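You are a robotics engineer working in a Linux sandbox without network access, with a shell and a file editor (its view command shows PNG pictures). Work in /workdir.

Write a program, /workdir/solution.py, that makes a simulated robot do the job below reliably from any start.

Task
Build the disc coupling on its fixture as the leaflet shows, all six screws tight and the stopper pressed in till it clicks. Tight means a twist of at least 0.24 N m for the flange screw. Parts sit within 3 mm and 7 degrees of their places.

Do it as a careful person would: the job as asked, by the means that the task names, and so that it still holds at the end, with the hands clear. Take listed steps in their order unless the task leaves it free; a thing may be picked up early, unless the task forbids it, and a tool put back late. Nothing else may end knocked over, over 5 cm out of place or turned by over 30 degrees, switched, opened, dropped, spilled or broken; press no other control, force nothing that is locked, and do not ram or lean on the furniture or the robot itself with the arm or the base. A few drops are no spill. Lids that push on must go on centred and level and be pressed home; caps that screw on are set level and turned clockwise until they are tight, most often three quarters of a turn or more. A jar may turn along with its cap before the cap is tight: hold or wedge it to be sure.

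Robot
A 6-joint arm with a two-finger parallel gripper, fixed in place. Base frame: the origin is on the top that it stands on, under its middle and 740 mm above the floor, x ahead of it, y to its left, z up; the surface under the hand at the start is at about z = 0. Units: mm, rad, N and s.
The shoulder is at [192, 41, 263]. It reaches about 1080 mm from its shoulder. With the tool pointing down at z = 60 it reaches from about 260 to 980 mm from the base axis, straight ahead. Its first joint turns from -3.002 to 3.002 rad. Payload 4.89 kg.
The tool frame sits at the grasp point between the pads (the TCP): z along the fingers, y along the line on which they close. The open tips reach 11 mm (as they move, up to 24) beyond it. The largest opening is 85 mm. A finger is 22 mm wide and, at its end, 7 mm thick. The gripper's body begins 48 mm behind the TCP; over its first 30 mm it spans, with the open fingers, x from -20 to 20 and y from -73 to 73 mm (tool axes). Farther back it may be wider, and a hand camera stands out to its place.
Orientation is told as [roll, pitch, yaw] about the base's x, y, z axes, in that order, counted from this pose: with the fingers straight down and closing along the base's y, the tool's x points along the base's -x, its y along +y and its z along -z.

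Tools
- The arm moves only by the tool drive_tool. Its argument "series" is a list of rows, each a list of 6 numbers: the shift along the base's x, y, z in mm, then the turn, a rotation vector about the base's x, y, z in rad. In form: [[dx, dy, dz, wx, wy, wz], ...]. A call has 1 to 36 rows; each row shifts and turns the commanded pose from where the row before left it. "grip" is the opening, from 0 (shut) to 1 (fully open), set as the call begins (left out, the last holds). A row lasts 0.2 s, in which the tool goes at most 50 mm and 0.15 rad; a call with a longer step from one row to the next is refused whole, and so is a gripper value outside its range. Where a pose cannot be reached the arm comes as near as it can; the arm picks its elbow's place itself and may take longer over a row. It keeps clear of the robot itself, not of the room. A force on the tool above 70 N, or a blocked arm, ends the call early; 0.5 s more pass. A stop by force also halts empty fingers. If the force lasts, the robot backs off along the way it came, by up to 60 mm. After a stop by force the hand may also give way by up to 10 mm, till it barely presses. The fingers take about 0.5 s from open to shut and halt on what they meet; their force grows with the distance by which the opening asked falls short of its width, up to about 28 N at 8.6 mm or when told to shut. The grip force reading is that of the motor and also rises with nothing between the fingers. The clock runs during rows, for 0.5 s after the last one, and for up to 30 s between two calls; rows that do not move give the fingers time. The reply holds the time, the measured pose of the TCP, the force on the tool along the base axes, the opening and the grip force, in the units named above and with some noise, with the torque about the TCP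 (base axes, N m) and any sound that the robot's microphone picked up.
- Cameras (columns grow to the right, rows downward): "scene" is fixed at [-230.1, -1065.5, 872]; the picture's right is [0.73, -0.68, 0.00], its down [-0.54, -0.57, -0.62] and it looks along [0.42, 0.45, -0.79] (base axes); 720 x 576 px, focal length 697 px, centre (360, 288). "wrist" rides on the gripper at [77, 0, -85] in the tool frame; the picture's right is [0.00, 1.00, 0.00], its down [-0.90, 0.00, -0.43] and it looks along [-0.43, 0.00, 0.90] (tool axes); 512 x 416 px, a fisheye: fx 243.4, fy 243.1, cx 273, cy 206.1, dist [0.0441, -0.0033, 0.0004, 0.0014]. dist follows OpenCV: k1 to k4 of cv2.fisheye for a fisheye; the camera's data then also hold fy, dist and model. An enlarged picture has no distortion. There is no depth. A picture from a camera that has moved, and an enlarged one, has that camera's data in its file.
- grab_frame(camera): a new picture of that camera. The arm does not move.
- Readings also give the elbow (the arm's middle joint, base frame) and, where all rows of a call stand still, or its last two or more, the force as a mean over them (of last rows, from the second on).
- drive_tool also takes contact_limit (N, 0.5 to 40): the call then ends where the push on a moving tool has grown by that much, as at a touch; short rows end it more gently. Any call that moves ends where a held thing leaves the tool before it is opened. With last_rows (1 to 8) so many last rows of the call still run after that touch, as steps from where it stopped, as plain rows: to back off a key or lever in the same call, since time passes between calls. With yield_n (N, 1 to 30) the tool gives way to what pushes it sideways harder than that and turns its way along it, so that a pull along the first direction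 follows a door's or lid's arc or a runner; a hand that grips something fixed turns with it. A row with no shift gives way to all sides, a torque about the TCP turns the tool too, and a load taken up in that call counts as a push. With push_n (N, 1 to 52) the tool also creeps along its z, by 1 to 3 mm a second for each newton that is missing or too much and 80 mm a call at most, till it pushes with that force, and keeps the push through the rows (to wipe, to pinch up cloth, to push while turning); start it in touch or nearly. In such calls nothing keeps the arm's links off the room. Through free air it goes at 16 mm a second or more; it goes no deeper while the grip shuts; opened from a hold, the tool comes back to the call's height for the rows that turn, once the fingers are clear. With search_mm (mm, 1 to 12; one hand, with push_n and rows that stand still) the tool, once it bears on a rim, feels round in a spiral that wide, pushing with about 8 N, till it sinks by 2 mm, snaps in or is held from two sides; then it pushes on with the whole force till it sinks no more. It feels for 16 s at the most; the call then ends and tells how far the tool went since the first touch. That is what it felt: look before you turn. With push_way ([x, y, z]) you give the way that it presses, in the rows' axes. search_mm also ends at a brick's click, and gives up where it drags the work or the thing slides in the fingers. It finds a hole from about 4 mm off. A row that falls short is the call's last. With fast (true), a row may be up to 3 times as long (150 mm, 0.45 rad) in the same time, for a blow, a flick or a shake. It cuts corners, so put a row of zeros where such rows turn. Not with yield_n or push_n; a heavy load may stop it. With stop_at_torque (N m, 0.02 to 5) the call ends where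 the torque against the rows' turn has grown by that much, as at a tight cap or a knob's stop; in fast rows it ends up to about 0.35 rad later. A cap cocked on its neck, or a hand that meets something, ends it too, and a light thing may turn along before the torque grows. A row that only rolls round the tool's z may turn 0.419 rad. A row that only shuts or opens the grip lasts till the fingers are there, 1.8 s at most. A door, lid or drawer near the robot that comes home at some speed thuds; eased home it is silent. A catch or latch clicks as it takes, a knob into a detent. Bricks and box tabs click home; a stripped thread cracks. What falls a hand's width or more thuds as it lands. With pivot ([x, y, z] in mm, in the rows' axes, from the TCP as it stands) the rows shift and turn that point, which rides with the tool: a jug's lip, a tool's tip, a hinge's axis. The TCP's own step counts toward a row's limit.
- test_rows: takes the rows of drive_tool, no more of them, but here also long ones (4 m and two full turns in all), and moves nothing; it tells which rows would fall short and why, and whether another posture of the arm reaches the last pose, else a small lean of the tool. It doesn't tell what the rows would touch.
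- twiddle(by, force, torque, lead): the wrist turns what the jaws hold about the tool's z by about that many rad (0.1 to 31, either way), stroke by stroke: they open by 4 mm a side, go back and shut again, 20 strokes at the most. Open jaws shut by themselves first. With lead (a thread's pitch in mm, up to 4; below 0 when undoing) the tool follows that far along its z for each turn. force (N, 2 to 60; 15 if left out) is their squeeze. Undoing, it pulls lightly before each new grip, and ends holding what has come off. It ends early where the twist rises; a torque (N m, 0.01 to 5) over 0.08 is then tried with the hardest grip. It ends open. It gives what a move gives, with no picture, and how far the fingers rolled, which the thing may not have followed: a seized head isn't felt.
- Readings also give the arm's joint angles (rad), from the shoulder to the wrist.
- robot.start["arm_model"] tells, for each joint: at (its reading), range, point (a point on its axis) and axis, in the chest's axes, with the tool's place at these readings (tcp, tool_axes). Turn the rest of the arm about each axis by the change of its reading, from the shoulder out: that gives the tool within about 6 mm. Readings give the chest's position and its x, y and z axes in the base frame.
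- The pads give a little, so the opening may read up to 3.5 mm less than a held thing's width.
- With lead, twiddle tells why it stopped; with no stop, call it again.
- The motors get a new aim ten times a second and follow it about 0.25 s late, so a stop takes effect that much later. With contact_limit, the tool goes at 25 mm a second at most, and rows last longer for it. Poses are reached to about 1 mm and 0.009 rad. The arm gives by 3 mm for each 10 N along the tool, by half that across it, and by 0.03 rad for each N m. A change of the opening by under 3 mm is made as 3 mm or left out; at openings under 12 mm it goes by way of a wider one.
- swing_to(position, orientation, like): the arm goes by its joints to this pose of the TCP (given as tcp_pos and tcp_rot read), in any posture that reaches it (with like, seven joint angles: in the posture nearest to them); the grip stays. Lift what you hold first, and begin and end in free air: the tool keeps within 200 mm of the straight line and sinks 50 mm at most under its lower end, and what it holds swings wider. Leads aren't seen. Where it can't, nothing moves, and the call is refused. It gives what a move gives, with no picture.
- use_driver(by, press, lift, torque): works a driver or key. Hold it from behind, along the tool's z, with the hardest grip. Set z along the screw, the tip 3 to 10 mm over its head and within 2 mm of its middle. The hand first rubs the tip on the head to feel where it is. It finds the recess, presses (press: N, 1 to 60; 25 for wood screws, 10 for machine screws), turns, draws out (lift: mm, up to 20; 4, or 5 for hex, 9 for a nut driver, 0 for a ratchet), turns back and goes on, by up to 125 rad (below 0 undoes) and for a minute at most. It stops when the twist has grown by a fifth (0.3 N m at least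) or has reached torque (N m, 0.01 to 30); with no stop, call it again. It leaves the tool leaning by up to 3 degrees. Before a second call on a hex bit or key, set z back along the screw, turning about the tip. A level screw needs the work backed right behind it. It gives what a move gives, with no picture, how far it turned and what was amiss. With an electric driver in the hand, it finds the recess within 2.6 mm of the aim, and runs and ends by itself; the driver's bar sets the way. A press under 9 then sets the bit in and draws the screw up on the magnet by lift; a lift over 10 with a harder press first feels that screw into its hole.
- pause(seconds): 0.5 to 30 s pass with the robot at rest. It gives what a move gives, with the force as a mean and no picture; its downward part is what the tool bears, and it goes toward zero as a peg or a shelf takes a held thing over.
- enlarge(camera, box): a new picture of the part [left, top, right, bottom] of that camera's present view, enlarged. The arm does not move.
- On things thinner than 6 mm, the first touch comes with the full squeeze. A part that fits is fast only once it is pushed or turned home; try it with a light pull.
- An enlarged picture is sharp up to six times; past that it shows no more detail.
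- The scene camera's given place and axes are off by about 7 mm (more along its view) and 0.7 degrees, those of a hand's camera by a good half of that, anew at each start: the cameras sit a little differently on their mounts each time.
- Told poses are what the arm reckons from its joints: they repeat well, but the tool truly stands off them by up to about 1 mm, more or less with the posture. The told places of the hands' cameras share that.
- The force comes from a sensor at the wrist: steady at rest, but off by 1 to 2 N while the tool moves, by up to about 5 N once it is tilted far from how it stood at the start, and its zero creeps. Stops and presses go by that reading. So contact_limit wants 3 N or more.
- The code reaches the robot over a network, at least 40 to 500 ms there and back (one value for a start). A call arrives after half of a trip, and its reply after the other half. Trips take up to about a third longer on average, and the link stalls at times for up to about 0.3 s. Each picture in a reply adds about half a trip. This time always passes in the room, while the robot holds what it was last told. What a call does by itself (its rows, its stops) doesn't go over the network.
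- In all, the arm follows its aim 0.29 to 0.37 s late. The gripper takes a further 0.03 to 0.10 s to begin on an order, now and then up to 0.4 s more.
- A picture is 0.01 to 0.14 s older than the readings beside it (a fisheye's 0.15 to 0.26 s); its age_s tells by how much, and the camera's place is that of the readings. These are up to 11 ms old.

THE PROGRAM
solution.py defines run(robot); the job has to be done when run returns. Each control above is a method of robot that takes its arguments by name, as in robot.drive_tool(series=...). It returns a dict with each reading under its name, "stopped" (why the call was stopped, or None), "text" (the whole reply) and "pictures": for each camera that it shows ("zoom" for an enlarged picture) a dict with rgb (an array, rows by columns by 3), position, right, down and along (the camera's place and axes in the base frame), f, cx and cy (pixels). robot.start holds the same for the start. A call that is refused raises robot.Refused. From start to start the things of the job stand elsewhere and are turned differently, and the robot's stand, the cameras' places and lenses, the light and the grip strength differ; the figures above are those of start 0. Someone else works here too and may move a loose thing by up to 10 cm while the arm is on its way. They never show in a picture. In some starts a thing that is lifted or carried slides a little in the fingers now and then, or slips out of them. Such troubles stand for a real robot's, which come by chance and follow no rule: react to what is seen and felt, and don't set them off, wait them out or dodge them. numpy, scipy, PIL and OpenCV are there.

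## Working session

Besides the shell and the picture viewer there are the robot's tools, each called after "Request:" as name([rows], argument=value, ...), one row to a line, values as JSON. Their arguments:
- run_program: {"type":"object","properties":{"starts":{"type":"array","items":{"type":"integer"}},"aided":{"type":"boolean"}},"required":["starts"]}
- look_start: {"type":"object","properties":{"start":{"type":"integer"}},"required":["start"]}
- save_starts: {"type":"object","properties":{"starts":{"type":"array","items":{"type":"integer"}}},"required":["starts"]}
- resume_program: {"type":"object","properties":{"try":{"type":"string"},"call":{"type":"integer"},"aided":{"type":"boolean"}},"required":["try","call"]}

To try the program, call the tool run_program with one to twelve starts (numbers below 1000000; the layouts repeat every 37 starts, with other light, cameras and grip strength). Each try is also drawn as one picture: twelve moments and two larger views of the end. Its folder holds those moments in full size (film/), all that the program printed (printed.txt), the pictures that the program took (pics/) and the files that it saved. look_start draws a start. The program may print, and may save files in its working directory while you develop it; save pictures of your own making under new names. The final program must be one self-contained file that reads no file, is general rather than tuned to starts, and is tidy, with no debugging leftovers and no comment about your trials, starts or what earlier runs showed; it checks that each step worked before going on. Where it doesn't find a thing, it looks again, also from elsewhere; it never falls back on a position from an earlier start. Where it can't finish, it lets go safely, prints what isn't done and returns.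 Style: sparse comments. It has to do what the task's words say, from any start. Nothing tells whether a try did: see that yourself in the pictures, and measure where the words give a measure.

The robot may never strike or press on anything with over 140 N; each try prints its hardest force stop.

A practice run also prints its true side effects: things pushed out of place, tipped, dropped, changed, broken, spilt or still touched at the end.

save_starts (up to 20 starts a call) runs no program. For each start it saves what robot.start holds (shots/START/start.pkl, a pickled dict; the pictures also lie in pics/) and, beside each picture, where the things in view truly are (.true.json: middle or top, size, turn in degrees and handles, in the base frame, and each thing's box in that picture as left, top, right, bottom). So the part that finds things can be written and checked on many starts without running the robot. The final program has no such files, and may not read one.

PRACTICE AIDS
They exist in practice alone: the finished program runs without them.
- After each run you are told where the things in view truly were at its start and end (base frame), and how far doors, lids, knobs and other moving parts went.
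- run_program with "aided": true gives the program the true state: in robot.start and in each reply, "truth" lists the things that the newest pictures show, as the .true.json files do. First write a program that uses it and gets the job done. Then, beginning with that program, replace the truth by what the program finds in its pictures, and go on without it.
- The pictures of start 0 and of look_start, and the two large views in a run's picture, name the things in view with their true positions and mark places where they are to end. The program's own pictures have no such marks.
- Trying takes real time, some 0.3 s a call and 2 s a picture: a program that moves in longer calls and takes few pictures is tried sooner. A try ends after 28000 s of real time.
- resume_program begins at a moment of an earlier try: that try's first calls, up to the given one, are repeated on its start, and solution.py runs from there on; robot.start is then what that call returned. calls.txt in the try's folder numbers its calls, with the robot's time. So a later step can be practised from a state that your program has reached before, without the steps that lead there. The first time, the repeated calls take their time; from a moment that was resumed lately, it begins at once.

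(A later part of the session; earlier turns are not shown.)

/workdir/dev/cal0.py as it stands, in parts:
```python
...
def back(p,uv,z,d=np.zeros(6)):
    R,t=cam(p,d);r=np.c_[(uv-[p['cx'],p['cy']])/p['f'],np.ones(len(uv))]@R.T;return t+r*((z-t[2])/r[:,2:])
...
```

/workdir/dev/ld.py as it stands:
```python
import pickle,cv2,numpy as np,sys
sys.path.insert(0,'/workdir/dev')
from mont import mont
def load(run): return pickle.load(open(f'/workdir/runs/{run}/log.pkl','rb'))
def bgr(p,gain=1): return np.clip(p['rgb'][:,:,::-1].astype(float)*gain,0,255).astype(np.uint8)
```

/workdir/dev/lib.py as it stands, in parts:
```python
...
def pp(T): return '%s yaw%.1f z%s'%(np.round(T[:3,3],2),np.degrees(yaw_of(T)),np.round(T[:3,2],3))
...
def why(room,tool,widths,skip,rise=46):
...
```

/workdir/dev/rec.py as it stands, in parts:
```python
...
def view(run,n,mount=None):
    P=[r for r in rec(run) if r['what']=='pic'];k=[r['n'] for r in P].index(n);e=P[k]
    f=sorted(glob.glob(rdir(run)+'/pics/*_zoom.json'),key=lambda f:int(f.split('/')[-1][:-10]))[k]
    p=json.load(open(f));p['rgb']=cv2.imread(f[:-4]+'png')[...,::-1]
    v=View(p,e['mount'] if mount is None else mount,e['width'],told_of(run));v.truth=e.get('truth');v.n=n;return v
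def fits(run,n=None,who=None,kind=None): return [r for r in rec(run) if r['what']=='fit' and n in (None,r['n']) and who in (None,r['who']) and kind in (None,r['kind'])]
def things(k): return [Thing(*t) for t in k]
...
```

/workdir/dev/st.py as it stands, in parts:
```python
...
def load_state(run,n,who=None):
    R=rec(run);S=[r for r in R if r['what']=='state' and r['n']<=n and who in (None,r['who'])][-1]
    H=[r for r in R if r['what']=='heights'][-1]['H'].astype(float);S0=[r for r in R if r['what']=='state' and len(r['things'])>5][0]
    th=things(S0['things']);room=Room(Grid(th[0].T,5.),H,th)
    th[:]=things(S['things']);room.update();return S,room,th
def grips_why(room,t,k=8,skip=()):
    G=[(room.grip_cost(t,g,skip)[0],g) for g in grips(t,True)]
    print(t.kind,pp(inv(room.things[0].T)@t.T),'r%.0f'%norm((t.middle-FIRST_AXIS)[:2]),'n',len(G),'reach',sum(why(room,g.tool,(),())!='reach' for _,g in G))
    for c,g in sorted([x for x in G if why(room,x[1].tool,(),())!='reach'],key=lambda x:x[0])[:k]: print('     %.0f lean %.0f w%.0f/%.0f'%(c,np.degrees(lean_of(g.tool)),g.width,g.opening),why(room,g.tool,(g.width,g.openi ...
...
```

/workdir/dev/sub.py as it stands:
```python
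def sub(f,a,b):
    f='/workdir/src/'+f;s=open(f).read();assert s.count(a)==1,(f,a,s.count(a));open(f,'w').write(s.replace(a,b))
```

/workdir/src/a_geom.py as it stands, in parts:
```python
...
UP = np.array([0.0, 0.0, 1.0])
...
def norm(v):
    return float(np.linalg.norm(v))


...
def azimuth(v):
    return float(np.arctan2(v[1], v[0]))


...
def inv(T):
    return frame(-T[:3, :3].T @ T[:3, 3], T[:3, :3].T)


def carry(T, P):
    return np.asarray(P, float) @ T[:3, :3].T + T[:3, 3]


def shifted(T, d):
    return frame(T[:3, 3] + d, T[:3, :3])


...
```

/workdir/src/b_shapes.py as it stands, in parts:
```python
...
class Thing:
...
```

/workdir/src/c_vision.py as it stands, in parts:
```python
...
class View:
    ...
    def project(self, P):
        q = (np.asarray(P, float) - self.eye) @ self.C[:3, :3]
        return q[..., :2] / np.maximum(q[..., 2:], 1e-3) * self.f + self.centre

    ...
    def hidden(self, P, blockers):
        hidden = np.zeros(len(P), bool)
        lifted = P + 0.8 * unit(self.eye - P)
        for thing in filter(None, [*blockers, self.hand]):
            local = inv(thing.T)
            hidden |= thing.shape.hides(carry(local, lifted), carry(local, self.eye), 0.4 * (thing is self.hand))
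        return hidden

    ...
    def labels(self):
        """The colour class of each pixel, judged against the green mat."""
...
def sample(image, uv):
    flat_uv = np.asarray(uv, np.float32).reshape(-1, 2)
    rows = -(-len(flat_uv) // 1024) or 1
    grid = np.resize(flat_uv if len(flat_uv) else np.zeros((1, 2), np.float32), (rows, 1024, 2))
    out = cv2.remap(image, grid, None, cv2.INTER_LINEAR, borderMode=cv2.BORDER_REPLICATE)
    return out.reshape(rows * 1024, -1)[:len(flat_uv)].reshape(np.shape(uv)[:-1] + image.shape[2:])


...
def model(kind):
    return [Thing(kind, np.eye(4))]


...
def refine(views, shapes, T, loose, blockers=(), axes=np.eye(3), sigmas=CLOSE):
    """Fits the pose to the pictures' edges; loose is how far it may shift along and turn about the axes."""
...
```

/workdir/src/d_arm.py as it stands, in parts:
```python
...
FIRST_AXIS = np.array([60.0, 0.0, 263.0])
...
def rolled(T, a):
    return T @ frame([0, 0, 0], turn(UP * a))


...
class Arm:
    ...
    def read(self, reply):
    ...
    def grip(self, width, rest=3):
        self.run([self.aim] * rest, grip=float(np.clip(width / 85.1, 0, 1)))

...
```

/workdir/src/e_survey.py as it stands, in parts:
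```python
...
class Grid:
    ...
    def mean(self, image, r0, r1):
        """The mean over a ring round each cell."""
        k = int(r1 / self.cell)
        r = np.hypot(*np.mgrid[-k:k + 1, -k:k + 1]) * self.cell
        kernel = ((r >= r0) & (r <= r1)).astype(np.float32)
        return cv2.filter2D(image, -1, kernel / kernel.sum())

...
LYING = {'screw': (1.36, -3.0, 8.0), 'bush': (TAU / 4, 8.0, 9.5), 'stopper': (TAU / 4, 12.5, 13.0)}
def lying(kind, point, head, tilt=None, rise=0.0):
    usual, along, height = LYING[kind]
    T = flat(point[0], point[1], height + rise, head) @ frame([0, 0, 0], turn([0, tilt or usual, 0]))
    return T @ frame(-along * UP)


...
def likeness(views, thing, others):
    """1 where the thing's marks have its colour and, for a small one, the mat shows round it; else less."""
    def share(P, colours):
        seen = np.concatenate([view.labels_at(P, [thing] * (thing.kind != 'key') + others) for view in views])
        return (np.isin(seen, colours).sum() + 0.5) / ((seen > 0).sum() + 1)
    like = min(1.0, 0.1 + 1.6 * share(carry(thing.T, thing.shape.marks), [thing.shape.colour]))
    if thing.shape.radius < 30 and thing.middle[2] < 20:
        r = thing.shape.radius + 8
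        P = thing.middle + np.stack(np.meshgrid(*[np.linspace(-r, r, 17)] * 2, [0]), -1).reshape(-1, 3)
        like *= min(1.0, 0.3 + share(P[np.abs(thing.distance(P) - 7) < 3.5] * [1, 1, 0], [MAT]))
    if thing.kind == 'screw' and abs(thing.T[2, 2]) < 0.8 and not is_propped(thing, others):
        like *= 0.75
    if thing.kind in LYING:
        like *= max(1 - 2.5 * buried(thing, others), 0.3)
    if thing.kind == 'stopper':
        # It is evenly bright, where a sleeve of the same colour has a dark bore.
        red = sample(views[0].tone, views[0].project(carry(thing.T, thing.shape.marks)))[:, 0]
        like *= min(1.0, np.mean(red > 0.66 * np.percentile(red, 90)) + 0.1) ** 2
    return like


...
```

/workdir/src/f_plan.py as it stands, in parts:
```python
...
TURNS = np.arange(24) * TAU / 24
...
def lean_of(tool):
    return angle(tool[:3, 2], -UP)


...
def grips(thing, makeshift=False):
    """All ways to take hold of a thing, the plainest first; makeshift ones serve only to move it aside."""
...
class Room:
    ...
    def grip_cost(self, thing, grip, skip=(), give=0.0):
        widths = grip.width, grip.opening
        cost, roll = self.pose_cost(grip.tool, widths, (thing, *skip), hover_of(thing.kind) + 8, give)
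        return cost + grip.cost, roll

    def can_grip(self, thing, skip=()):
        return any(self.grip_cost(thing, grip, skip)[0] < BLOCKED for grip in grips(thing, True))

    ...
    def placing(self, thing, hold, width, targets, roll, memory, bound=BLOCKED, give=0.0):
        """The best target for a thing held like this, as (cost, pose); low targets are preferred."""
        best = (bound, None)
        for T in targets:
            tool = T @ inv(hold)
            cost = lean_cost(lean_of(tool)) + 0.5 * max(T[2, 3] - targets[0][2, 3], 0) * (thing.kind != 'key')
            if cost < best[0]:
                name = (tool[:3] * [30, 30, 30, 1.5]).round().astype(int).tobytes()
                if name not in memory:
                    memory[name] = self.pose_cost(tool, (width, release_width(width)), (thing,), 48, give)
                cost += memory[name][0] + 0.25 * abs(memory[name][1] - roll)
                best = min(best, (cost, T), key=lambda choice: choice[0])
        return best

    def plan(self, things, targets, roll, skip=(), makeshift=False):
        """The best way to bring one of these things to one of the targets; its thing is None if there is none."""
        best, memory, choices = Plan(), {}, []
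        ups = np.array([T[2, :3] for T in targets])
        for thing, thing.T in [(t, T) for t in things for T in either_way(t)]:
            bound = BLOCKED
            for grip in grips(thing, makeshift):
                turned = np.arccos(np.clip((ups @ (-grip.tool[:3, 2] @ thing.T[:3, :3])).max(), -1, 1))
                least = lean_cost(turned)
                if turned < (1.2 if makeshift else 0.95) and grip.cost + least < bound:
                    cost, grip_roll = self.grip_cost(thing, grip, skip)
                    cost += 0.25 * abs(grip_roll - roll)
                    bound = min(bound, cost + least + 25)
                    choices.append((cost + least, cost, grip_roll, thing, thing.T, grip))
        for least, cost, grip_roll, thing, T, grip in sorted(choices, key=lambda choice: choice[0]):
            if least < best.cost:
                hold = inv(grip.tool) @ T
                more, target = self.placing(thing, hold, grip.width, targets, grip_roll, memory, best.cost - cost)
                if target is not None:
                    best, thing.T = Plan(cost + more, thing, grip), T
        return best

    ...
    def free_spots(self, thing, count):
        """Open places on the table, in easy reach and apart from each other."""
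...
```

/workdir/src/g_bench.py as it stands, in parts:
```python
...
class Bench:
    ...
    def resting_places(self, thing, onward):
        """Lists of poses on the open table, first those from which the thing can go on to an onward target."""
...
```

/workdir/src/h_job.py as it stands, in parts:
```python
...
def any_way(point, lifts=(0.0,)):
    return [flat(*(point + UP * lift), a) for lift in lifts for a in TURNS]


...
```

```bash
cd /workdir/dev; cat > t80.py <<'E'
from st import *
S,room,th=load_state('29:143',844,'fetch')
t=[t for t in th if t.kind=='stopper'][0]
grips_why(room,t,4)
print(room.can_grip(t),len(room.free_spots(t,3)))
G=[(room.grip_cost(t,g)[0],np.degrees(lean_of(g.tool))) for g in grips(t,True)]
print(sorted(set((round(l),) for c,l in G if c<100)))
print([ (x.kind,carry(inv(th[0].T),x.middle).round()) for x in th if norm(x.middle-t.middle)<200])
E
python t80.py; python lg.py 29:155 -g 'stopper' | grep -v 'hunted' | tail -42 | cut -c1-160 | head -30
```

```text
stopper [-33.43 215.23  17.98] yaw0.0 z[-0.  0. -1.] r836 n 1296 reach 946
     0 lean 0 w26/42 {}
     0 lean 0 w26/42 {}
     0 lean 0 w26/42 {}
     0 lean 0 w26/42 {}
True 3
[(0,), (10,), (19,), (29,), (34,), (39,), (44,), (49,), (53,), (58,)]
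[('rack', array([-102.,  154.,   12.])), ('holder', array([-70., 302.,  21.])), ('bush', array([17., 31., 39.])), ('screw', array([-16.,  31.,  61.])), ('screw', array([18., 30., 42.])), ('key', array([-70., 301.,  60.])), ('bush', array([-16.,  31.,  53.])), ('stopper', array([-33., 215.,   9.]))]
756 > take <stopper [599.6 -597.1 18] y-180.0 z[0 0 -1]> <grip lean29 w26/42 c8>
758 (fit_part) stopper 0.56 [-0.88 0.15 0.18] [0 0 0] err[-1.3 -0.9 0.2] tilt180
758 < take !! the stopper is not where it was
758 < set_aside !! the stopper is not where it was
758 < fetch !! the stopper is not where it was
765 found stopper 0.73 [598.8 -596.3 0] y0.0 err[-1.2 -0.3 0] tilt180
769 (fit_part) stopper 0.43 [0.53 -0.05 0] [0 0 0] err[-0.6 -0.4 0] tilt180
769 > fetch stopper [24]
769 > set_aside <stopper [599.2 -596.5 18.4] y-180.0 z[0 0 -1]> [24]
769 > take <stopper [599.2 -596.5 18.4] y-180.0 z[0 0 -1]> <grip lean29 w26/42 c8>
771 (fit_part) stopper 0.56 [-0.22 -0.37 -0.02] [0 0 0] err[-1 -0.9 0.4] tilt180
771 < take !! the stopper is not where it was
771 < set_aside !! the stopper is not where it was
771 < fetch !! the stopper is not where it was
778 found stopper 0.54 [599.3 -596.4 0] y0.0 err[-0.7 -0.4 0] tilt180
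782 (fit_part) stopper 0.48 [0.08 0.11 -0.04] [0 0 0] err[-0.6 -0.3 -0.1] tilt180
782 > fetch stopper [24]
782 > set_aside <stopper [599.2 -596.7 18.6] y-180.0 z[0 0 -1]> [24]
782 > take <stopper [599.2 -596.7 18.6] y-180.0 z[0 0 -1]> <grip lean29 w26/42 c8>
784 (fit_part) stopper 0.56 [-0.13 -0.09 0.11] [0 0 0] err[-0.9 -0.8 0.7] tilt180
784 < take !! the stopper is not where it was
784 < set_aside !! the stopper is not where it was
784 < fetch !! the stopper is not where it was
791 found stopper 0.41 [598.9 -596.1 0] y-0.0 err[-1.1 -0.1 0] tilt180
795 (fit_part) stopper 0.48 [0.59 0.03 -0.03] [0 0 0] err[-0.5 -0.1 0] tilt180
802 found stopper 0.49 [384.3 -148.7 13] y-41.5 z[0.758 -0.652 0] err[-208.8 441.4 4] tilt180
806 (fit_part) stopper 0.32 [5.72 7.18 0] [0 0 -0.309] err[-205.2 446.8 4] tilt180
860 > fetch stopper [24]
860 > set_aside <stopper [599.4 -596.2 18.1] y-180.0 z[0 0 -1]> [24]
860 > take <stopper [599.4 -596.2 18.1] y-180.0 z[0 0 -1]> <grip lean29 w26/42 c8>
```

```bash
cd /workdir/dev; python rec.py 29:155 758 758r 768r 769 769r 29:143 844r h330 c3; cat > t80.py <<'E'
from st import *
S,room,th=load_state('29:143',844,'fetch')
t=[t for t in th if t.kind=='stopper'][0]
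thin=[t for t in th if t.kind=='thin hub'][0]
class B(Job):
    def __init__(s): s.room=room
b=B()
on=[thin.T@T for T in any_way(UP*24)]
for k,targets in enumerate(b.resting_places(t,on)):
    p=room.plan([t],targets,0,makeshift=True) if targets else None
    print(k,len(targets),p and p.cost)
print(room.free_spots(t,3))
E
python t80.py
```

```text
0 108 100.0
1 0 None
2 72 100.0
[array([  40.626, -730.701,    0.007]), array([  20.638, -650.699,    0.016]), array([ -39.374, -730.69 ,    0.015])]Traceback (most recent call last):
  File "/workdir/dev/rec.py", line 25, in <module>
    n=int(a.rstrip('r'));v=view(run,n);im=overlay(v,model('bush'),frame([0,0,5000]),gain=1.2);s=''
                           ~~~~^^^^^^^
  File "/workdir/dev/rec.py", line 8, in view
    P=[r for r in rec(run) if r['what']=='pic'];k=[r['n'] for r in P].index(n);e=P[k]
                                                  ~~~~~~~~~~~~~~~~~~~~~~~~~^^^
ValueError: 768 is not in list
```

View /workdir/v/o.png

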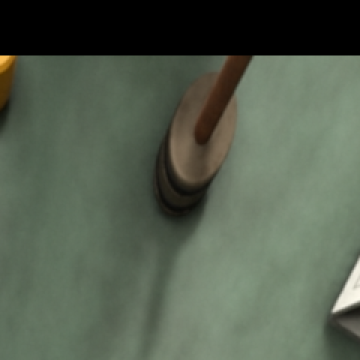

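```bash
cd /workdir/dev; python rec.py 29:155 758 758r 767r 769 769r 29:143 843r h330 c3
```

```text
(no output)
```

View /workdir/v/o.png

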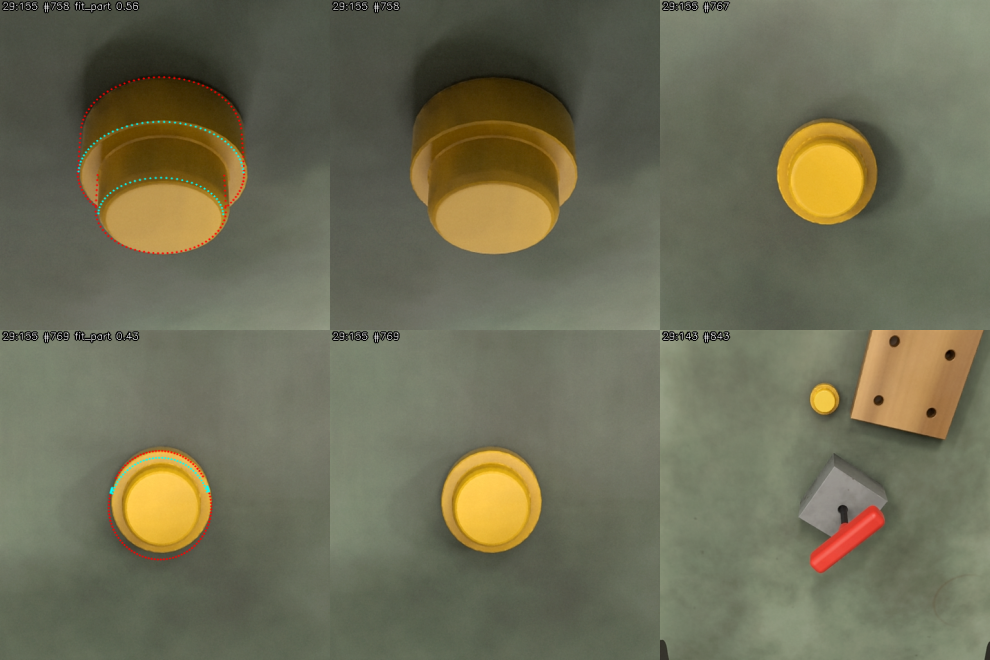

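```bash
cd /workdir/dev; cat lib.py | tail -30; cat > t81.py <<'E'
from st import *
for n in (758,769):
  for f in fits('29:155',n)[:2]:
    v=view('29:155',n);th=Thing('stopper',f['T']);o=things(f['others'])
    T,s=refine([v],model('stopper'),f['T'],np.array([1,1,.2,1e-3,1e-3,.1]),o)
    print(n,f['who'],'%.2f edge %.2f like %.2f'%(f['score'],s,likeness([v],th,o)),np.bincount(v.labels.ravel(),minlength=7)/v.labels.size, pp(f['T']))
    L=np.log(v.rgb[:60,:60].astype(float)+6).mean((0,1));print('   green',L[1]-(L[0]+L[2])/2,'warm',L[0]-L[2])
    red = sample(v.tone, v.project(carry(th.T, th.shape.marks)))[:, 0];print('   even',np.mean(red > 0.66 * np.percentile(red, 90)))
S,room,th=load_state('29:143',844,'fetch')
t=[t for t in th if t.kind=='stopper'][0]
p=room.free_spots(t,3)[0]
for g in [g for g in grips(t,True) if lean_of(g.tool)>.7 and room.grip_cost(t,g)[0]<100][::40]:
    hold=inv(g.tool)@t.T;best=min((lying('stopper',p,a) for a in TURNS[::2]),key=lambda T:lean_of(T@inv(hold)))
    tool=shifted(best,UP*2.5)@inv(hold)
    print('grip lean %.0f c%.0f'%(np.degrees(lean_of(g.tool)),room.grip_cost(t,g)[0]),'place lean %.0f'%np.degrees(lean_of(tool)),np.round(tool[2,1],2),why(room,tool,(26,37),(t,)))
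E
python t81.py
```

```text
import sys,glob;sys.path.insert(0,'/workdir/dev')
from ld import *
exec(''.join(open(f).read() for f in sorted(glob.glob('/workdir/src/*.py'))))
np.set_printoptions(precision=3,suppress=True,linewidth=170)
CAL=np.array([-1.0805,-0.1731,5.0831,0.0046,0,-0.0053]);M0=MOUNT@frame(CAL[:3],turn(CAL[3:]))
def overlay(v,shapes,T,blockers=(),gain=1.0,scale=1,im=None,col=(0,0,255)):
    if im is None:
        im=np.clip(255*(v.rgb[...,::-1]/255.)**(1/gain),0,255).astype(np.uint8)
        im=cv2.resize(im,None,fx=scale,fy=scale,interpolation=cv2.INTER_CUBIC)
    P,uv,n,w=traced(v,shapes,T,blockers)
    for u,k in zip(uv,w): cv2.circle(im,tuple(np.round(((u+.5)*scale-.5)*16).astype(int)),16,col if k>0.5 else (255,255,0),-1,cv2.LINE_AA,4)
    return im
def pp(T): return '%s yaw%.1f z%s'%(np.round(T[:3,3],2),np.degrees(yaw_of(T)),np.round(T[:3,2],3))
def tool(r): return frame(r['tcp_pos'],Rotation.from_euler('xyz',r['tcp_rot']).as_matrix()@DOWN)
import json,time
def truth(s): return json.load(open(f'/workdir/shots/{s%37}/pics/000_scene.true.json'))['things']
def hitpoint(s):
    p=pickle.load(open(f'/workdir/shots/{s}/start.pkl','rb'))['pictures']['scene'];return p['position']-np.array(p['along'])*p['position'][2]/p['along'][2]
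NAMES={'thick lobed hub':'thick hub','thin lobed hub':'thin hub','flex disc':'disc','spacer bush':'bush','flange screw':'screw','bore stopper':'stopper'}
def why(room,tool,widths,skip,rise=46):
    f=solve_arm(tool)
    if f is None or not allowed(f[0]) or not reachable(shifted(tool,UP*rise)) or abs(f[0][5])>2.85: return 'reach'
    o={}
    for w in widths:
        P,r=room.robot_cloud(tool,w,f[1]);d={'table':P[:,2]-r,'unknown':room.unknown(P)-r-6}
        for i,t in enumerate(room.things+[room.leaflet]):
            if t not in skip: d['%s%d'%(t.kind,i)]=t.distance(P)-r
        for k,v in d.items():
            if v.min()<0: o[k]='%.1f@%s'%(v.min(),carry(inv(tool),P[v.argmin()]).round())
    return o
758 fit_part 0.56 edge 0.81 like 0.67 [0.    0.76  0.016 0.003 0.221 0.    0.   ] [ 598.68 -596.95   18.21] yaw-180.0 z[ 0.  0. -1.]
   green 0.10269773176093544 warm 0.11005908412665466
   even 0.71875
769 fit_part 0.43 edge 0.51 like 1.00 [0.    0.917 0.004 0.    0.078 0.    0.   ] [ 599.36 -596.39   -0.01] yaw0.0 z[-0.  0.  1.]
   green 0.12891162581201154 warm 0.12202508436200254
   even 1.0
grip lean 49 c12 place lean 139 -0.0 reach
```

```bash
cd /workdir/dev; cp -r ../src src_029; cat sub.py; cat > p1.py <<'E'
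from sub import *
sub('f_plan.py','''        for T in targets:
            tool = T @ inv(hold)
            cost = lean_cost''','''        for T in targets:
            if thing.kind in LYING and abs(T[2, 2]) < 0.8:
                T = rolled(T, azimuth(-T[2]) - azimuth(hold[2]))
            tool = T @ inv(hold)
            cost = lean_cost''')
sub('f_plan.py','''                turned = np.arccos(np.clip((ups @ (-grip.tool[:3, 2] @ thing.T[:3, :3])).max(), -1, 1))
''','''                back = -grip.tool[:3, 2] @ thing.T[:3, :3]
                around = np.hypot(*ups.T[:2]) * norm(back[:2]) if thing.kind in LYING else ups[:, :2] @ back[:2]
                turned = np.arccos(np.clip((around + ups[:, 2] * back[2]).max(), -1, 1))
''')
sub('e_survey.py','''        red = sample(views[0].tone, views[0].project(carry(thing.T, thing.shape.marks)))[:, 0]
''','''        P = carry(thing.T, thing.shape.marks)
        face = ~views[0].hidden(P, [thing])
        red = sample(views[0].tone, views[0].project(P[face] if face.sum() > 30 else P))[:, 0]
''')
E
python p1.py; python t80.py; python t81.py | head -3
```

```text
def sub(f,a,b):
    f='/workdir/src/'+f;s=open(f).read();assert s.count(a)==1,(f,a,s.count(a));open(f,'w').write(s.replace(a,b))
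0 108 100.0
1 0 None
2 72 22.136112104567832
[array([  40.626, -730.701,    0.007]), array([  20.638, -650.699,    0.016]), array([ -39.374, -730.69 ,    0.015])]
758 fit_part 0.56 edge 0.81 like 1.00 [0.    0.76  0.016 0.003 0.221 0.    0.   ] [ 598.68 -596.95   18.21] yaw-180.0 z[ 0.  0. -1.]
   green 0.10269773176093544 warm 0.11005908412665466
   even 0.71875
```

```bash
cd /workdir/dev; cat > t82.py <<'E'
from st import *
import collections
S,room,th=load_state('29:143',844,'fetch')
t=[t for t in th if t.kind=='stopper'][0];thin=[t for t in th if t.kind=='thin hub'][0]
on=[thin.T@T for T in any_way(UP*24)]
p=room.free_spots(t,3)[0]
print('fixture r',norm((th[0].middle-FIRST_AXIS)[:2]))
for a in TURNS[::4]:
    t.T=lying('stopper',p,a)
    G=[g for g in grips(t) if room.grip_cost(t,g)[0]<100]
    C=collections.Counter()
    for g in G:
        hold=inv(g.tool)@t.T
        for T in on:
            tool=T@inv(hold)
            if lean_of(tool)<0.95: C[round(np.degrees(lean_of(tool))),str(sorted(w) if isinstance(w:=why(room,tool,(26,37),(t,)),dict) else w)]+=1
    print(round(a,2),len(G),sorted(set(round(np.degrees(lean_of(g.tool))) for g in G)),room.plan([t],on,0).cost,sorted(C.items())[:8])
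E
python t82.py
```

```text
fixture r 619.3290304043303
0.0 204 [0, 6, 9, 13, 14, 19, 20, 26, 27, 32, 33, 39, 45, 46, 52, 58] 100.0 [((32, "['thin hub18']"), 124), ((32, 'reach'), 20), ((38, "['thin hub18']"), 122), ((38, 'reach'), 22), ((45, "['thin hub18']"), 252), ((45, 'reach'), 36), ((51, "['thin hub18']"), 224), ((51, 'reach'), 64)]
1.05 142 [0, 6, 9, 13, 14, 19, 20, 26, 27, 32, 33, 39, 45, 46, 52, 58] 100.0 [((32, "['thin hub18']"), 40), ((32, 'reach'), 8), ((38, "['thin hub18']"), 40), ((38, 'reach'), 8), ((45, "['thin hub18']"), 212), ((45, 'reach'), 28), ((51, "['thin hub18']"), 190), ((51, 'reach'), 50)]
2.09 172 [0, 6, 9, 13, 14, 19, 20, 26, 27, 32, 33, 39, 45, 46, 52, 58] 100.0 [((32, "['thin hub18']"), 124), ((32, 'reach'), 20), ((38, "['thin hub18']"), 40), ((38, 'reach'), 8), ((45, "['thin hub18']"), 84), ((45, 'reach'), 12), ((51, "['thin hub18']"), 148), ((51, 'reach'), 44)]
3.14 204 [0, 6, 9, 13, 14, 19, 20, 26, 27, 32, 33, 39, 45, 46, 52, 58] 100.0 [((32, "['thin hub18']"), 124), ((32, 'reach'), 20), ((38, "['thin hub18']"), 122), ((38, 'reach'), 22), ((45, "['thin hub18']"), 252), ((45, 'reach'), 36), ((51, "['thin hub18']"), 224), ((51, 'reach'), 64)]
4.19 142 [0, 6, 9, 13, 14, 19, 20, 26, 27, 32, 33, 39, 45, 46, 52, 58] 100.0 [((51, "['thin hub18']"), 104), ((51, 'reach'), 40)]
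5.24 172 [0, 6, 9, 13, 14, 19, 20, 26, 27, 32, 33, 39, 45, 46, 52, 58] 100.0 [((45, "['thin hub18']"), 168), ((45, 'reach'), 24), ((51, "['thin hub18']"), 224), ((51, 'reach'), 64)]
```

```bash
cd /workdir/dev; for s in 167 160; do echo == $s; python lg.py 29:$s -g 'DROP|!!|> take|> set_down|< insert|found|confirm|GAVE|> drag' | cut -c1-150 | head -95; done
```

```text
== 167
15 found fixture 0.98 [606.2 -310.4 -0.2] y-135.1 z[0.001 0 1]
62 found rack 0.98 [790.1 -349 0.5] y45.0 z[-0.001 0 1]
62 found key 0.78 [842.7 -466.1 5.9] y-49.8 z[0.024 0.007 1]
62 found holder 0.85 [845 -465.2 0] y39.9
62 found thick hub 0.89 [410.8 -237.3 0.3] y59.7 z[-0.001 0 1] err[-0.2 0.7 0.3] tilt0
62 found thin hub 0.94 [496.6 -107.1 0.2] y76.9 err[0.6 -1.1 0.2] tilt0
62 found disc 0.92 [685.9 -198.3 0.4] y105.0 z[-0.001 0 1] err[-0.1 -0.3 0.4] tilt0
62 found stopper 0.98 [795.4 -568.8 0.1] y-0.0 err[0.4 -0.8 0.1] tilt0
62 found screw 0.97 [594.7 -520.1 8.7] y36.7 z[0.784 0.585 0.209] err[0.2 0.3 -0.4] tilt78
62 found screw 0.96 [624.6 -80.9 8.7] y-137.9 z[-0.726 -0.655 0.209] err[0.6 0.5 -0.3] tilt78
62 found screw 0.96 [580.8 -201.9 8.6] y49.4 z[0.636 0.743 0.209] err[0.7 0 -0.4] tilt78
62 found screw 0.95 [736.2 -262.7 8.8] y-137.8 z[-0.725 -0.656 0.209] err[0.2 -0.3 -0.2] tilt78
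62 found screw 0.95 [723.3 -283.2 8.7] y90.7 z[-0.012 0.978 0.209] err[0.4 -0.7 -0.3] tilt78
62 found screw 0.95 [753.4 -405.9 8.7] y-95.1 z[-0.086 -0.974 0.209] err[0.2 -0.5 -0.3] tilt78
62 found bush 0.88 [574.3 -364.6 0.1] y0.0 err[0.3 -0.6 0.1] tilt0
62 found bush 0.84 [649.4 -388.2 0.2] y-0.0 err[0.4 -0.2 0.2] tilt0
62 found bush 0.83 [503.7 -418 0] y-0.0 err[-0.3 0 0] tilt0
62 found bush 0.78 [771.2 -219.7 0] y0.0 err[0.2 -0.7 0] tilt0
62 found bush 0.77 [893.9 -332.1 0] y0.0 err[-0.1 -0.1 0] tilt0
62 found bush 0.69 [949.3 -422.7 0] y-0.0 err[0.3 0.3 0] tilt0
64 > take <thick hub [410.8 -237.3 0.3] y59.7 z[-0.001 0 1]> <grip lean0 w36/60 c0>
72 DROP thick hub at [518.6 -240 57.3] y82.2 z[0 -0.003 1] local [13 -114 57]
74 < insert !! the thick hub slipped from the fingers
81 found thick hub 0.93 [519.8 -240.8 0] y82.1 err[0.8 0.2 0] tilt0
81 > take <thick hub [519.8 -240.8 0] y82.1> <grip lean0 w36/60 c0>
94 < insert True
96 > confirm <thick hub [608.3 -311.4 20.2] y104.9 z[0 -0.002 1]> <fixture [608.1 -311.3 -0.2] y-135.0 z[0.001 0 1]> [608.1 -311.3 19.8] y105.0 z[0.00
98 < confirm True
98 > take <bush [771.2 -219.7 0] y0.0> <grip lean0 w19/34 c0>
106 DROP bush at [574.2 -302.1 44.1] y-15.1 z[-0.001 -0.006 1] local [17 -31 44]
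108 < insert !! the bush slipped from the fingers
164 found bush 0.47 [223.8 41.7 0] y-0.0 err[-350.2 343.7 -31] tilt0
164 > take <bush [503.7 -418 0] y-0.0> <grip lean0 w19/34 c0>
202 < insert False
203 > set_down [24]
207 < set_down !! the bush had to be put down
214 found bush 0.97 [450.5 -420.8 0] y-0.0 err[0.5 0.2 0] tilt0
214 > take <bush [893.9 -332.1 0] y0.0> <grip lean0 w19/34 c0>
222 DROP bush at [773.4 -321.2 81.2] y-5.9 z[-0.007 0 1] local [-110 124 81]
224 < insert !! the bush slipped from the fingers
231 found bush 0.69 [850.1 -509.7 0] y-0.0 err[-98.9 -86.7 0] tilt0
242 found bush 0.49 [854 -506.5 0] y-0.0 err[-95 -83.5 0] tilt0
267 found bush 0.49 [883.1 -482.4 0] y-0.0 err[-65.9 -59.4 0] tilt0
296 > take <bush [450.5 -420.8 0] y-0.0> <grip lean0 w19/34 c0>
304 DROP bush at [481.4 -390.9 61.6] y3.7 z[-0.008 -0.001 1] local [146 -33 62]
306 < insert !! the bush slipped from the fingers
313 found bush 0.97 [461 -390.9 0] y-0.0 err[0 -0.9 0] tilt180
313 > take <bush [461 -390.9 0] y-0.0> <grip lean0 w19/34 c0>
321 DROP bush at [489.7 -367.9 61.4] y3.7 z[0.006 -0.003 1] local [124 -44 61]
323 < insert !! the bush slipped from the fingers
330 found bush 0.97 [489.5 -371.1 0] y-0.0 err[0.5 -1.1 0] tilt180
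330 > take <bush [489.5 -371.1 0] y-0.0> <grip lean0 w19/34 c0>
368 < insert False
369 > set_down [24]
373 < set_down !! the bush had to be put down
380 found bush 0.98 [450.5 -421.3 0] y-0.0 err[0.5 -0.3 0] tilt180
380 > take <bush [450.5 -421.3 0] y-0.0> <grip lean0 w19/34 c0>
413 < insert False
414 > set_down [24]
418 < set_down !! the bush had to be put down
425 found bush 0.98 [454.5 -426 0] y0.0 err[2.5 -2 0] tilt0
425 > take <bush [454.5 -426 0] y0.0> <grip lean0 w19/34 c0>
427 < take !! the bush is not where it was
427 < fetch !! the bush is not where it was
434 found bush 0.73 [454.4 -426 0] y0.0 err[2.4 -2 0] tilt0
507 > take <bush [649.4 -388.2 0.2] y-0.0> <grip lean0 w19/34 c0>
520 < insert True
522 > confirm <bush [573.7 -303.4 31] y-133.8 z[0.002 0 1]> <thick hub [608 -311.4 19.9] y104.7 z[0.001 0 1]> [574.2 -302.2 30.9] y-135.3 z[0.001 0 1]
524 < confirm True
524 > take <bush [773 -322.2 22.3] y1.2 z[0.054 0.058 0.997]> <grip lean10 w19/34 c1>
537 < insert True
539 > confirm <bush [617.6 -344.8 30.2] y-88.9 z[0.001 0.005 1]> <thick hub [608 -311.4 19.9] y106.1 z[0.001 0 1]> [617.7 -345 30.9] y-88.9 z[0.001 0 
541 < confirm True
541 > take <bush [948.9 -423.1 0] y-0.0> <grip lean19 w19/34 c3>
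554 < insert True
556 > confirm <bush [632.3 -285.4 31.5] y60.9 z[-0.001 -0.004 1]> <thick hub [608 -310.8 19.9] y106.0 z[0.001 0 1]> [632.3 -285.6 30.9] y61.0 z[0.001 
558 < confirm True
558 > drag <bush [619.3 -383 -3] y-22.2 z[-0.107 0.237 0.965]>
571 found bush 0.67 [447.8 -427.2 0] y0.0 err[-4.2 -3.2 0] tilt0
644 > take <disc [685.9 -198.3 0.4] y105.0 z[-0.001 0 1]> <grip lean0 w83/85 c0>
652 DROP disc at [671 -230.3 57.2] y105.2 z[0.004 0.005 1] local [-102 -13 57]
654 < insert !! the disc slipped from the fingers
661 found disc 0.85 [681.9 -228.6 0] y-2.8 err[-0.1 -0.6 0] tilt0
661 found bush 0.65 [445.9 -433.5 0] y0.0 err[-6.1 -9.5 0] tilt0
734 > take <disc [681.9 -228.6 0] y-2.8> <grip lean0 w83/85 c0>
747 < insert True
749 > confirm <disc [607.9 -311.2 36.1] y-13.8 z[-0.001 0.001 1]> <thick hub [607.7 -311.4 19.9] y106.0> [607.7 -311.4 35.4] y-14.0
752 < confirm True
752 > take <screw [624.6 -80.9 8.7] y-137.9 z[-0.726 -0.655 0.209]> <grip lean52 w18/32 c14>
760 DROP screw at [624.1 -81.3 94.3] y-135.9 z[-0.715 -0.667 0.209] local [-174 -151 94]
762 < insert !! the screw slipped from the fingers
769 found screw 0.86 [509.6 -162.9 8.1] y180.0 z[-0.013 -0.036 -0.999] err[-0.3 -0.5 -0.3] tilt180
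769 found bush 0.60 [449.8 -435.2 0] y0.0 err[-2.2 -11.2 0] tilt0
830 > take <screw [594.7 -520.1 8.7] y36.7 z[0.784 0.585 0.209]> <grip lean52 w18/32 c14>
844 < insert True
== 160
16 found fixture 0.97 [210 -650.4 -0.2] y-179.9
63 found rack 0.98 [312.4 -805.1 0.1] y-180.0
63 found key 0.68 [340.4 -958.5 7.9] y-120.9 z[-0.206 0.14 0.968]
63 found holder 0.86 [318.9 -943.7 0.1] y59.7
63 found thick hub 0.89 [161.3 -418.1 0.2] y27.9 err[-0.7 -1.1 0.2] tilt0
63 found thin hub 0.95 [344.2 -464.1 -0.1] y68.4 z[0 0.001 1] err[0.2 -0.1 -0.1] tilt0
63 found disc 0.88 [345.2 -625.1 0.3] y60.1 z[0 0.001 1] err[0.2 -0.1 0.3] tilt0
63 found stopper 0.99 [27.5 -750.9 0.2] y-0.0 err[-0.5 -0.9 0.2] tilt0
63 found screw 0.96 [197.4 -799.7 8.5] y171.7 z[-0.968 0.141 0.209] err[-0.3 -0.1 -0.5] tilt78
63 found screw 0.95 [136.1 -683.7 8.8] y140.2 z[-0.751 0.626 0.209] err[0.4 -0.7 -0.2] tilt78
63 found screw 0.94 [85 -676.8 8.9] y-165.4 z[-0.946 -0.247 0.209] err[0.1 -0.4 -0.2] tilt78
63 found screw 0.89 [396 -867.8 8.5] y-104.9 z[-0.252 -0.945 0.209] err[0.5 -0.7 -0.5] tilt78
63 found screw 0.84 [271.3 -680.3 9] y-151.2 z[0.831 0.45 -0.326] err[0.3 -0.6 0.1] tilt110
63 found screw 0.82 [385 -705.9 8.6] y-70.7 z[0.324 -0.923 0.209] err[-0.1 0 -0.5] tilt78
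63 found bush 0.84 [128 -827 0] y0.0 err[0 0 0] tilt0
63 found bush 0.84 [164.3 -732 0.1] y-0.0 err[-0.7 0 0.1] tilt0
63 found bush 0.83 [140.9 -596.9 0.2] y-0.0 err[-0.1 -0.9 0.2] tilt0
63 found bush 0.81 [133.6 -503.6 0.1] y0.0 err[-0.4 -0.6 0.1] tilt0
63 found bush 0.80 [107.4 -970.7 0] y0.0 err[0.4 -0.7 0] tilt0
63 found bush 0.80 [173.1 -908.8 0] y-0.0 err[0.1 0.2 0] tilt0
63 > take <thick hub [161.3 -418.1 0.2] y27.9> <grip lean0 w36/60 c0>
76 < insert True
78 > confirm <thick hub [210.4 -650.3 20.2] y60.1 z[0.002 0.002 1]> <fixture [210.2 -650.2 -0.2] y-179.9> [210.2 -650.2 19.8] y60.1
80 < confirm True
80 > take <bush [128 -827 0] y0.0> <grip lean0 w19/34 c0>
93 < insert True
95 > confirm <bush [192.4 -620.5 31.2] y0.4 z[0.006 -0.001 1]> <thick hub [210 -649.8 19.8] y60.1> [192.5 -619.5 30.8] y0.1
97 < confirm True
97 > take <bush [133.6 -503.6 0.1] y0.0> <grip lean0 w19/34 c0>
105 DROP bush at [193.1 -682 43.9] y0.0 z[0.002 0.001 1] local [17 32 44]
107 < insert !! the bush slipped from the fingers
167 > take <bush [192.8 -680.9 31.9] y-29.6 z[-0.032 0.01 0.999]> <grip lean10 w19/34 c1>
175 DROP bush at [192.7 -681.6 44.1] y-29.7 z[0 -0.001 1] local [18 31 44]
177 < insert !! the bush slipped from the fingers
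237 > take <bush [193.3 -680.7 31.7] y14.9 z[-0.069 0.028 0.997]> <grip lean10 w19/34 c1>
245 DROP bush at [192.3 -681.3 44] y30.2 z[-0.001 -0.001 1] local [18 31 44]
247 < insert !! the bush slipped from the fingers
307 > take <bush [192.8 -680.5 32.6] y2.2 z[-0.014 0.009 1]> <grip lean0 w19/34 c0>
315 DROP bush at [192.9 -680.9 60.9] y0.3 z[0.001 -0.002 1] local [17 31 61]
317 < insert !! the bush slipped from the fingers
377 > take <bush [193.2 -680.6 31.6] y12.2 z[-0.052 0.016 0.999]> <grip lean10 w19/34 c1>
390 < insert True
392 > confirm <bush [192.2 -681.4 31.4] y14.7 z[0.001 -0.001 1]> <thick hub [210.2 -650.9 19.9] y60.2> [192.8 -681.3 30.9] y15.2
394 < confirm True
394 > take <bush [140.9 -596.9 0.2] y-0.0> <grip lean0 w19/34 c0>
407 < insert True
409 > confirm <bush [244.1 -650.4 31.3] y15.6 z[0.001 0.002 1]> <thick hub [209.9 -650.7 19.9] y60.0> [245 -650.7 30.9] y15.0
411 < confirm True
411 > take <disc [345.2 -625.1 0.3] y60.1 z[0 0.001 1]> <grip lean0 w83/85 c0>
419 DROP disc at [276.9 -659.6 74.5] y60.0 z[0.001 -0.002 1] local [-67 10 75]
421 < insert !! the disc slipped from the fingers
428 found disc 0.79 [298.6 -669.6 0] y76.1 err[0.6 -0.6 -6] tilt14
428 found screw 0.37 [316.9 -280.9 8.6] y7.8 z[0.969 0.133 0.209] err[42.6 402.8 -4.4] tilt104
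439 found screw 0.49 [272.1 -643.7 7.7] y179.9 z[0.028 0.073 -0.997] err[6.8 40.6 6.3] tilt104
464 found screw 0.40 [263.2 -688.8 18.2] y-63.7 z[0.425 -0.867 0.26] err[-5.9 4.5 4.7] tilt104
509 > take <disc [298.6 -669.6 0] y76.1> <grip lean0 w83/85 c0>
522 < insert True
524 > confirm <disc [210.2 -650.8 36.2] y-59.8 z[0.002 0 1]> <thick hub [209.3 -650.6 19.9] y59.9> [209.3 -650.6 35.4] y-60.1
527 < confirm True
527 > take <screw [197.4 -799.7 8.5] y171.7 z[-0.968 0.141 0.209]> <grip lean52 w18/32 c14>
541 < insert True
543 > confirm <screw [245.2 -651.1 59.7] y165.2 z[-0.001 0.003 1]> <disc [209.9 -651.6 35.5] y-59.8> [244.9 -651.5 51.7] y165.2
545 < confirm True
545 > take <screw [85 -676.8 8.9] y-165.4 z[-0.946 -0.247 0.209]> <grip lean52 w18/32 c14>
559 < insert True
561 > confirm <screw [192.9 -620.3 59.9] y-60.1 z[0.005 -0.002 1]> <disc [209.2 -650.9 35.6] y-60.0 z[0.001 0 1]> [191.7 -620.6 51.8] y-60.0 z[0.001 0
563 < confirm True
563 > take <screw [136.1 -683.7 8.8] y140.2 z[-0.751 0.626 0.209]> <grip lean52 w18/32 c14>
571 DROP screw at [157.3 -689.2 91.5] y-99.2 z[-0.658 -0.223 0.719] local [53 39 92]
573 < insert !! the screw slipped from the fingers
580 found screw 0.86 [127.7 -710.4 8.6] y-123.8 z[-0.544 -0.812 0.209] err[0 -0.6 -0.4] tilt78
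580 > take <screw [127.7 -710.4 8.6] y-123.8 z[-0.544 -0.812 0.209]> <grip lean45 w18/32 c11>
588 DROP screw at [193.6 -682.1 93.7] y60.2 z[0.001 0.004 1] local [17 32 94]
590 < insert !! the screw slipped from the fingers
597 found screw 0.62 [274.1 -683.2 8.3] y-155.8 z[0.88 0.401 -0.254] err[-0.4 -0.1 -0.2] tilt104
601 > take <screw [385 -705.9 8.6] y-70.7 z[0.324 -0.923 0.209]> <grip lean26 w18/32 c5>
609 DROP screw at [365.1 -703.7 90.2] y-79.2 z[0.299 -0.891 0.343] local [-155 54 90]
611 < insert !! the screw slipped from the fingers
618 found screw 0.84 [366.1 -849.4 8.6] y-87.2 z[0.048 -0.977 0.209] err[-0.3 -0.9 -0.4] tilt78
618 > take <screw [396 -867.8 8.5] y-104.9 z[-0.252 -0.945 0.209]> <grip lean14 w18/32 c10>
624 > set_down
625 DROP screw at [365.4 -837.6 69.4] y-120.2 z[-0.73 -0.67 0.137] local [-155 188 70]
627 < set_down !! the screw slipped from the fingers
627 < set_aside !! the screw slipped from the fingers
627 < fetch !! the screw slipped from the fingers
634 found screw 0.96 [376.5 -788.9 8.6] y139.3 z[-0.741 0.637 0.209] err[-0.4 -0.1 -0.4] tilt78
634 > drag <screw [246.9 -650.9 35.4] y158.2 z[0.131 -0.073 -0.989]>
646 found screw 0.51 [327.9 -499.8 7.9] y-180.0 z[0.037 0.029 -0.999] err[82.6 149.9 -24.4] tilt0
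657 found screw 0.52 [264.8 -674.7 17.7] y-74.2 z[0.265 -0.942 0.206] err[-3.7 21.3 4.7] tilt104
719 > take <screw [274 -683.1 8.9] y-156.3 z[0.881 0.398 -0.257]> <grip lean22 w18/24 c20>
725 > set_down
730 > take <screw [22.7 -641.8 8.6] y-30.0 z[0.847 -0.489 0.209]> <grip lean45 w18/32 c11>
837 < insert False
938 < insert False
938 > set_down [72]
```

```bash
cd /workdir/dev; cat > t83.py <<'E'
import glob,re
for d in sorted(glob.glob('/workdir/runs/02[1,4,5,7,8]*')):
    try: L=open(d+'/log.txt').read().split('\n')
    except: continue
    last=None;takes=0
    for i,l in enumerate(L):
        if l.startswith('#') and ' t' in l[:8] and 'pic' not in l: prev,last=last,l
        if '> take' in l: takes+=1;tk=l
        if 'slipped' in l and 'slipped' not in L[i-1]:
            calls=[x for x in L[max(0,i-12):i] if x.startswith('#') and 'series' in x]
            print(d[-12:],tk[9:60],'|',' || '.join(re.sub(r' j6.* w([0-9.]+) g.*dt[0-9.]+',r' w\1',c)[:170] for c in calls[-1:]))
E
python t83.py
```

```text
s/021_start7 <bush [ 701.4 -716.7    0.1] y-0.0 z[0.0, 0.0, 1.0] | #581 t1024 fit_bushes>fit>insert>go [series=34] [665.3, -506.4, 110.6] w0.0 stopped in row 22: the held thing left the tool; the commanded pose is now the measured one
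/024_start83 <screw [ 292.4 -465.4    8.5] y-67.9 z[0.367, -0.90 | #196 t339 fit>fetch>take>rise [series=5] [296.5, -476.9, 71.9] w0.0 stopped in row 5: the held thing left the tool; the commanded pose is now the measured one
/024_start83 <bush [ 177.  -616.     0.1] y-0.0 z[0.0, 0.0, 1.0] | #521 t980 fit_bushes>fit>insert>go [series=8] [195.8, -608.6, 90.1] w0.0 stopped in row 4: the held thing left the tool; the commanded pose is now the measured one
/024_start94 <thin hub [ 348.1 -444.8    0.3] y16.0 z[-0.0, 0.00 | #493 t841 fit>fetch>take>rise [series=5] [347.1, -444.9, 84.1] w0.0 stopped in row 5: the held thing left the tool; the commanded pose is now the measured one
/024_start94 <screw [  40.6 -891.     8.5] y-50.9 z[0.616, -0.75 | #545 t928 fetch>set_aside>set_down>lower [series=7 contact_limit=4] [22.1, -602.1, 40.5] w0.0 stopped in row 3: the force on the tool changed by as much as was asked; the
/024_start94 <screw [ -42.2 -697.     8.6] y150.0 z[-0.847, 0.48 | #576 t1002 fetch>set_aside>take>rise [series=5] [-37.5, -700.1, 74.2] w0.0 stopped in row 5: the held thing left the tool; the commanded pose is now the measured one
/025_start44 <stopper [ 637.1 -619.8   -0. ] y0.0 z[-0.0, 0.0, 1 | #889 t1687 fit>insert>go [series=13] [674.5, -414.8, 134.8] w0.0 heard: thud | stopped in row 9: the held thing left the tool; the commanded pose is now the measured one
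/025_start83 <screw [ 336.6 -868.5    8.6] y151.3 z[-0.858, 0.47 | #523 t940 fit>fetch>take>rise [series=5] [328.9, -864.1, 72.4] w0.0 stopped in row 5: the held thing left the tool; the commanded pose is now the measured one
027_start115 <screw [ 170.4 -794.8    8.6] y178.1 z[-0.977, 0.03 | #154 t231 fit>fetch>take>rise [series=5] [156.1, -795.0, 71.2] w0.0 stopped in row 5: the held thing left the tool; the commanded pose is now the measured one
027_start115 <screw [ 154.6 -552.6    8.8] y174.3 z[-0.973, 0.09 | #187 t285 fit_screws>fit>insert>go [series=17] [167.3, -569.8, 109.8] w0.0 stopped in row 5: the held thing left the tool; the commanded pose is now the measured one
027_start117 <bush [ 235.7 -720.3    0.1] y-0.0 z[-0.0, 0.0, 1.0 | #400 t646 fit>fetch>take>rise [series=5] [231.6, -721.1, 76.1] w0.0 stopped in row 5: the held thing left the tool; the commanded pose is now the measured one
027_start117 <screw [ 260.8 -873.6    8.6] y-31.5 z[0.834, -0.51 | #565 t970 fetch>set_aside>set_down>go [series=13] [30.6, -758.6, 90.6] w0.0 stopped in row 8: the held thing left the tool; the commanded pose is now the measured one
027_start123 <bush [ 107.5 -970.1   -0. ] y0.0 z[0.0, -0.0, 1.0] | #475 t860 fit_bushes>fit>insert>go [series=29] [120.1, -929.4, 109.8] w0.0 stopped in row 6: the held thing left the tool; the commanded pose is now the measured one
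028_start130 <bush [ 503.  -417.4    0.1] y-0.0 z[0.0, 0.0, 1.0] | #121 t155 fit_bushes>fit>insert>go [series=11] [573.1, -346.9, 110.4] w0.0 stopped in row 5: the held thing left the tool; the commanded pose is now the measured one
028_start130 <disc [ 685.6 -197.9    0.2] y105.0 z[-0.0, 0.001,  | #151 t195 fit>fetch>take>rise [series=5] [685.0, -197.8, 61.9] w33.2 stopped in row 5: the held thing left the tool; the commanded pose is now the measured one
028_start130 <screw [ 753.  -405.4    8.5] y-95.2 z[-0.088, -0.9 | #534 t879 fit_screws>fit>insert>go [series=18] [738.3, -399.7, 165.0] w0.0 stopped in row 6: the held thing left the tool; the commanded pose is now the measured one
028_start135 <thin hub [ 385.2 -465.5    0.2] y86.2 z[-0.0, -0.0 | #495 t863 fit>fetch>take>rise [series=5] [385.6, -466.0, 84.9] w1.2 stopped in row 5: the held thing left the tool; the commanded pose is now the measured one
028_start135 <thin hub [ 385.2 -467.3   -0.1] y83.4 z[-0.0, -0.0 | #508 t880 fit>fetch>take>rise [series=5] [385.3, -467.6, 84.5] w1.2 stopped in row 5: the held thing left the tool; the commanded pose is now the measured one
028_start136 <screw [ 813.2 -525.8    8.4] y-0.5 z[0.978, -0.008 | #521 t1128 fetch>set_aside>set_down>go [series=12] [473.9, -432.5, 66.3] w0.0 stopped in row 12: the held thing left the tool; the commanded pose is now the measured one
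```

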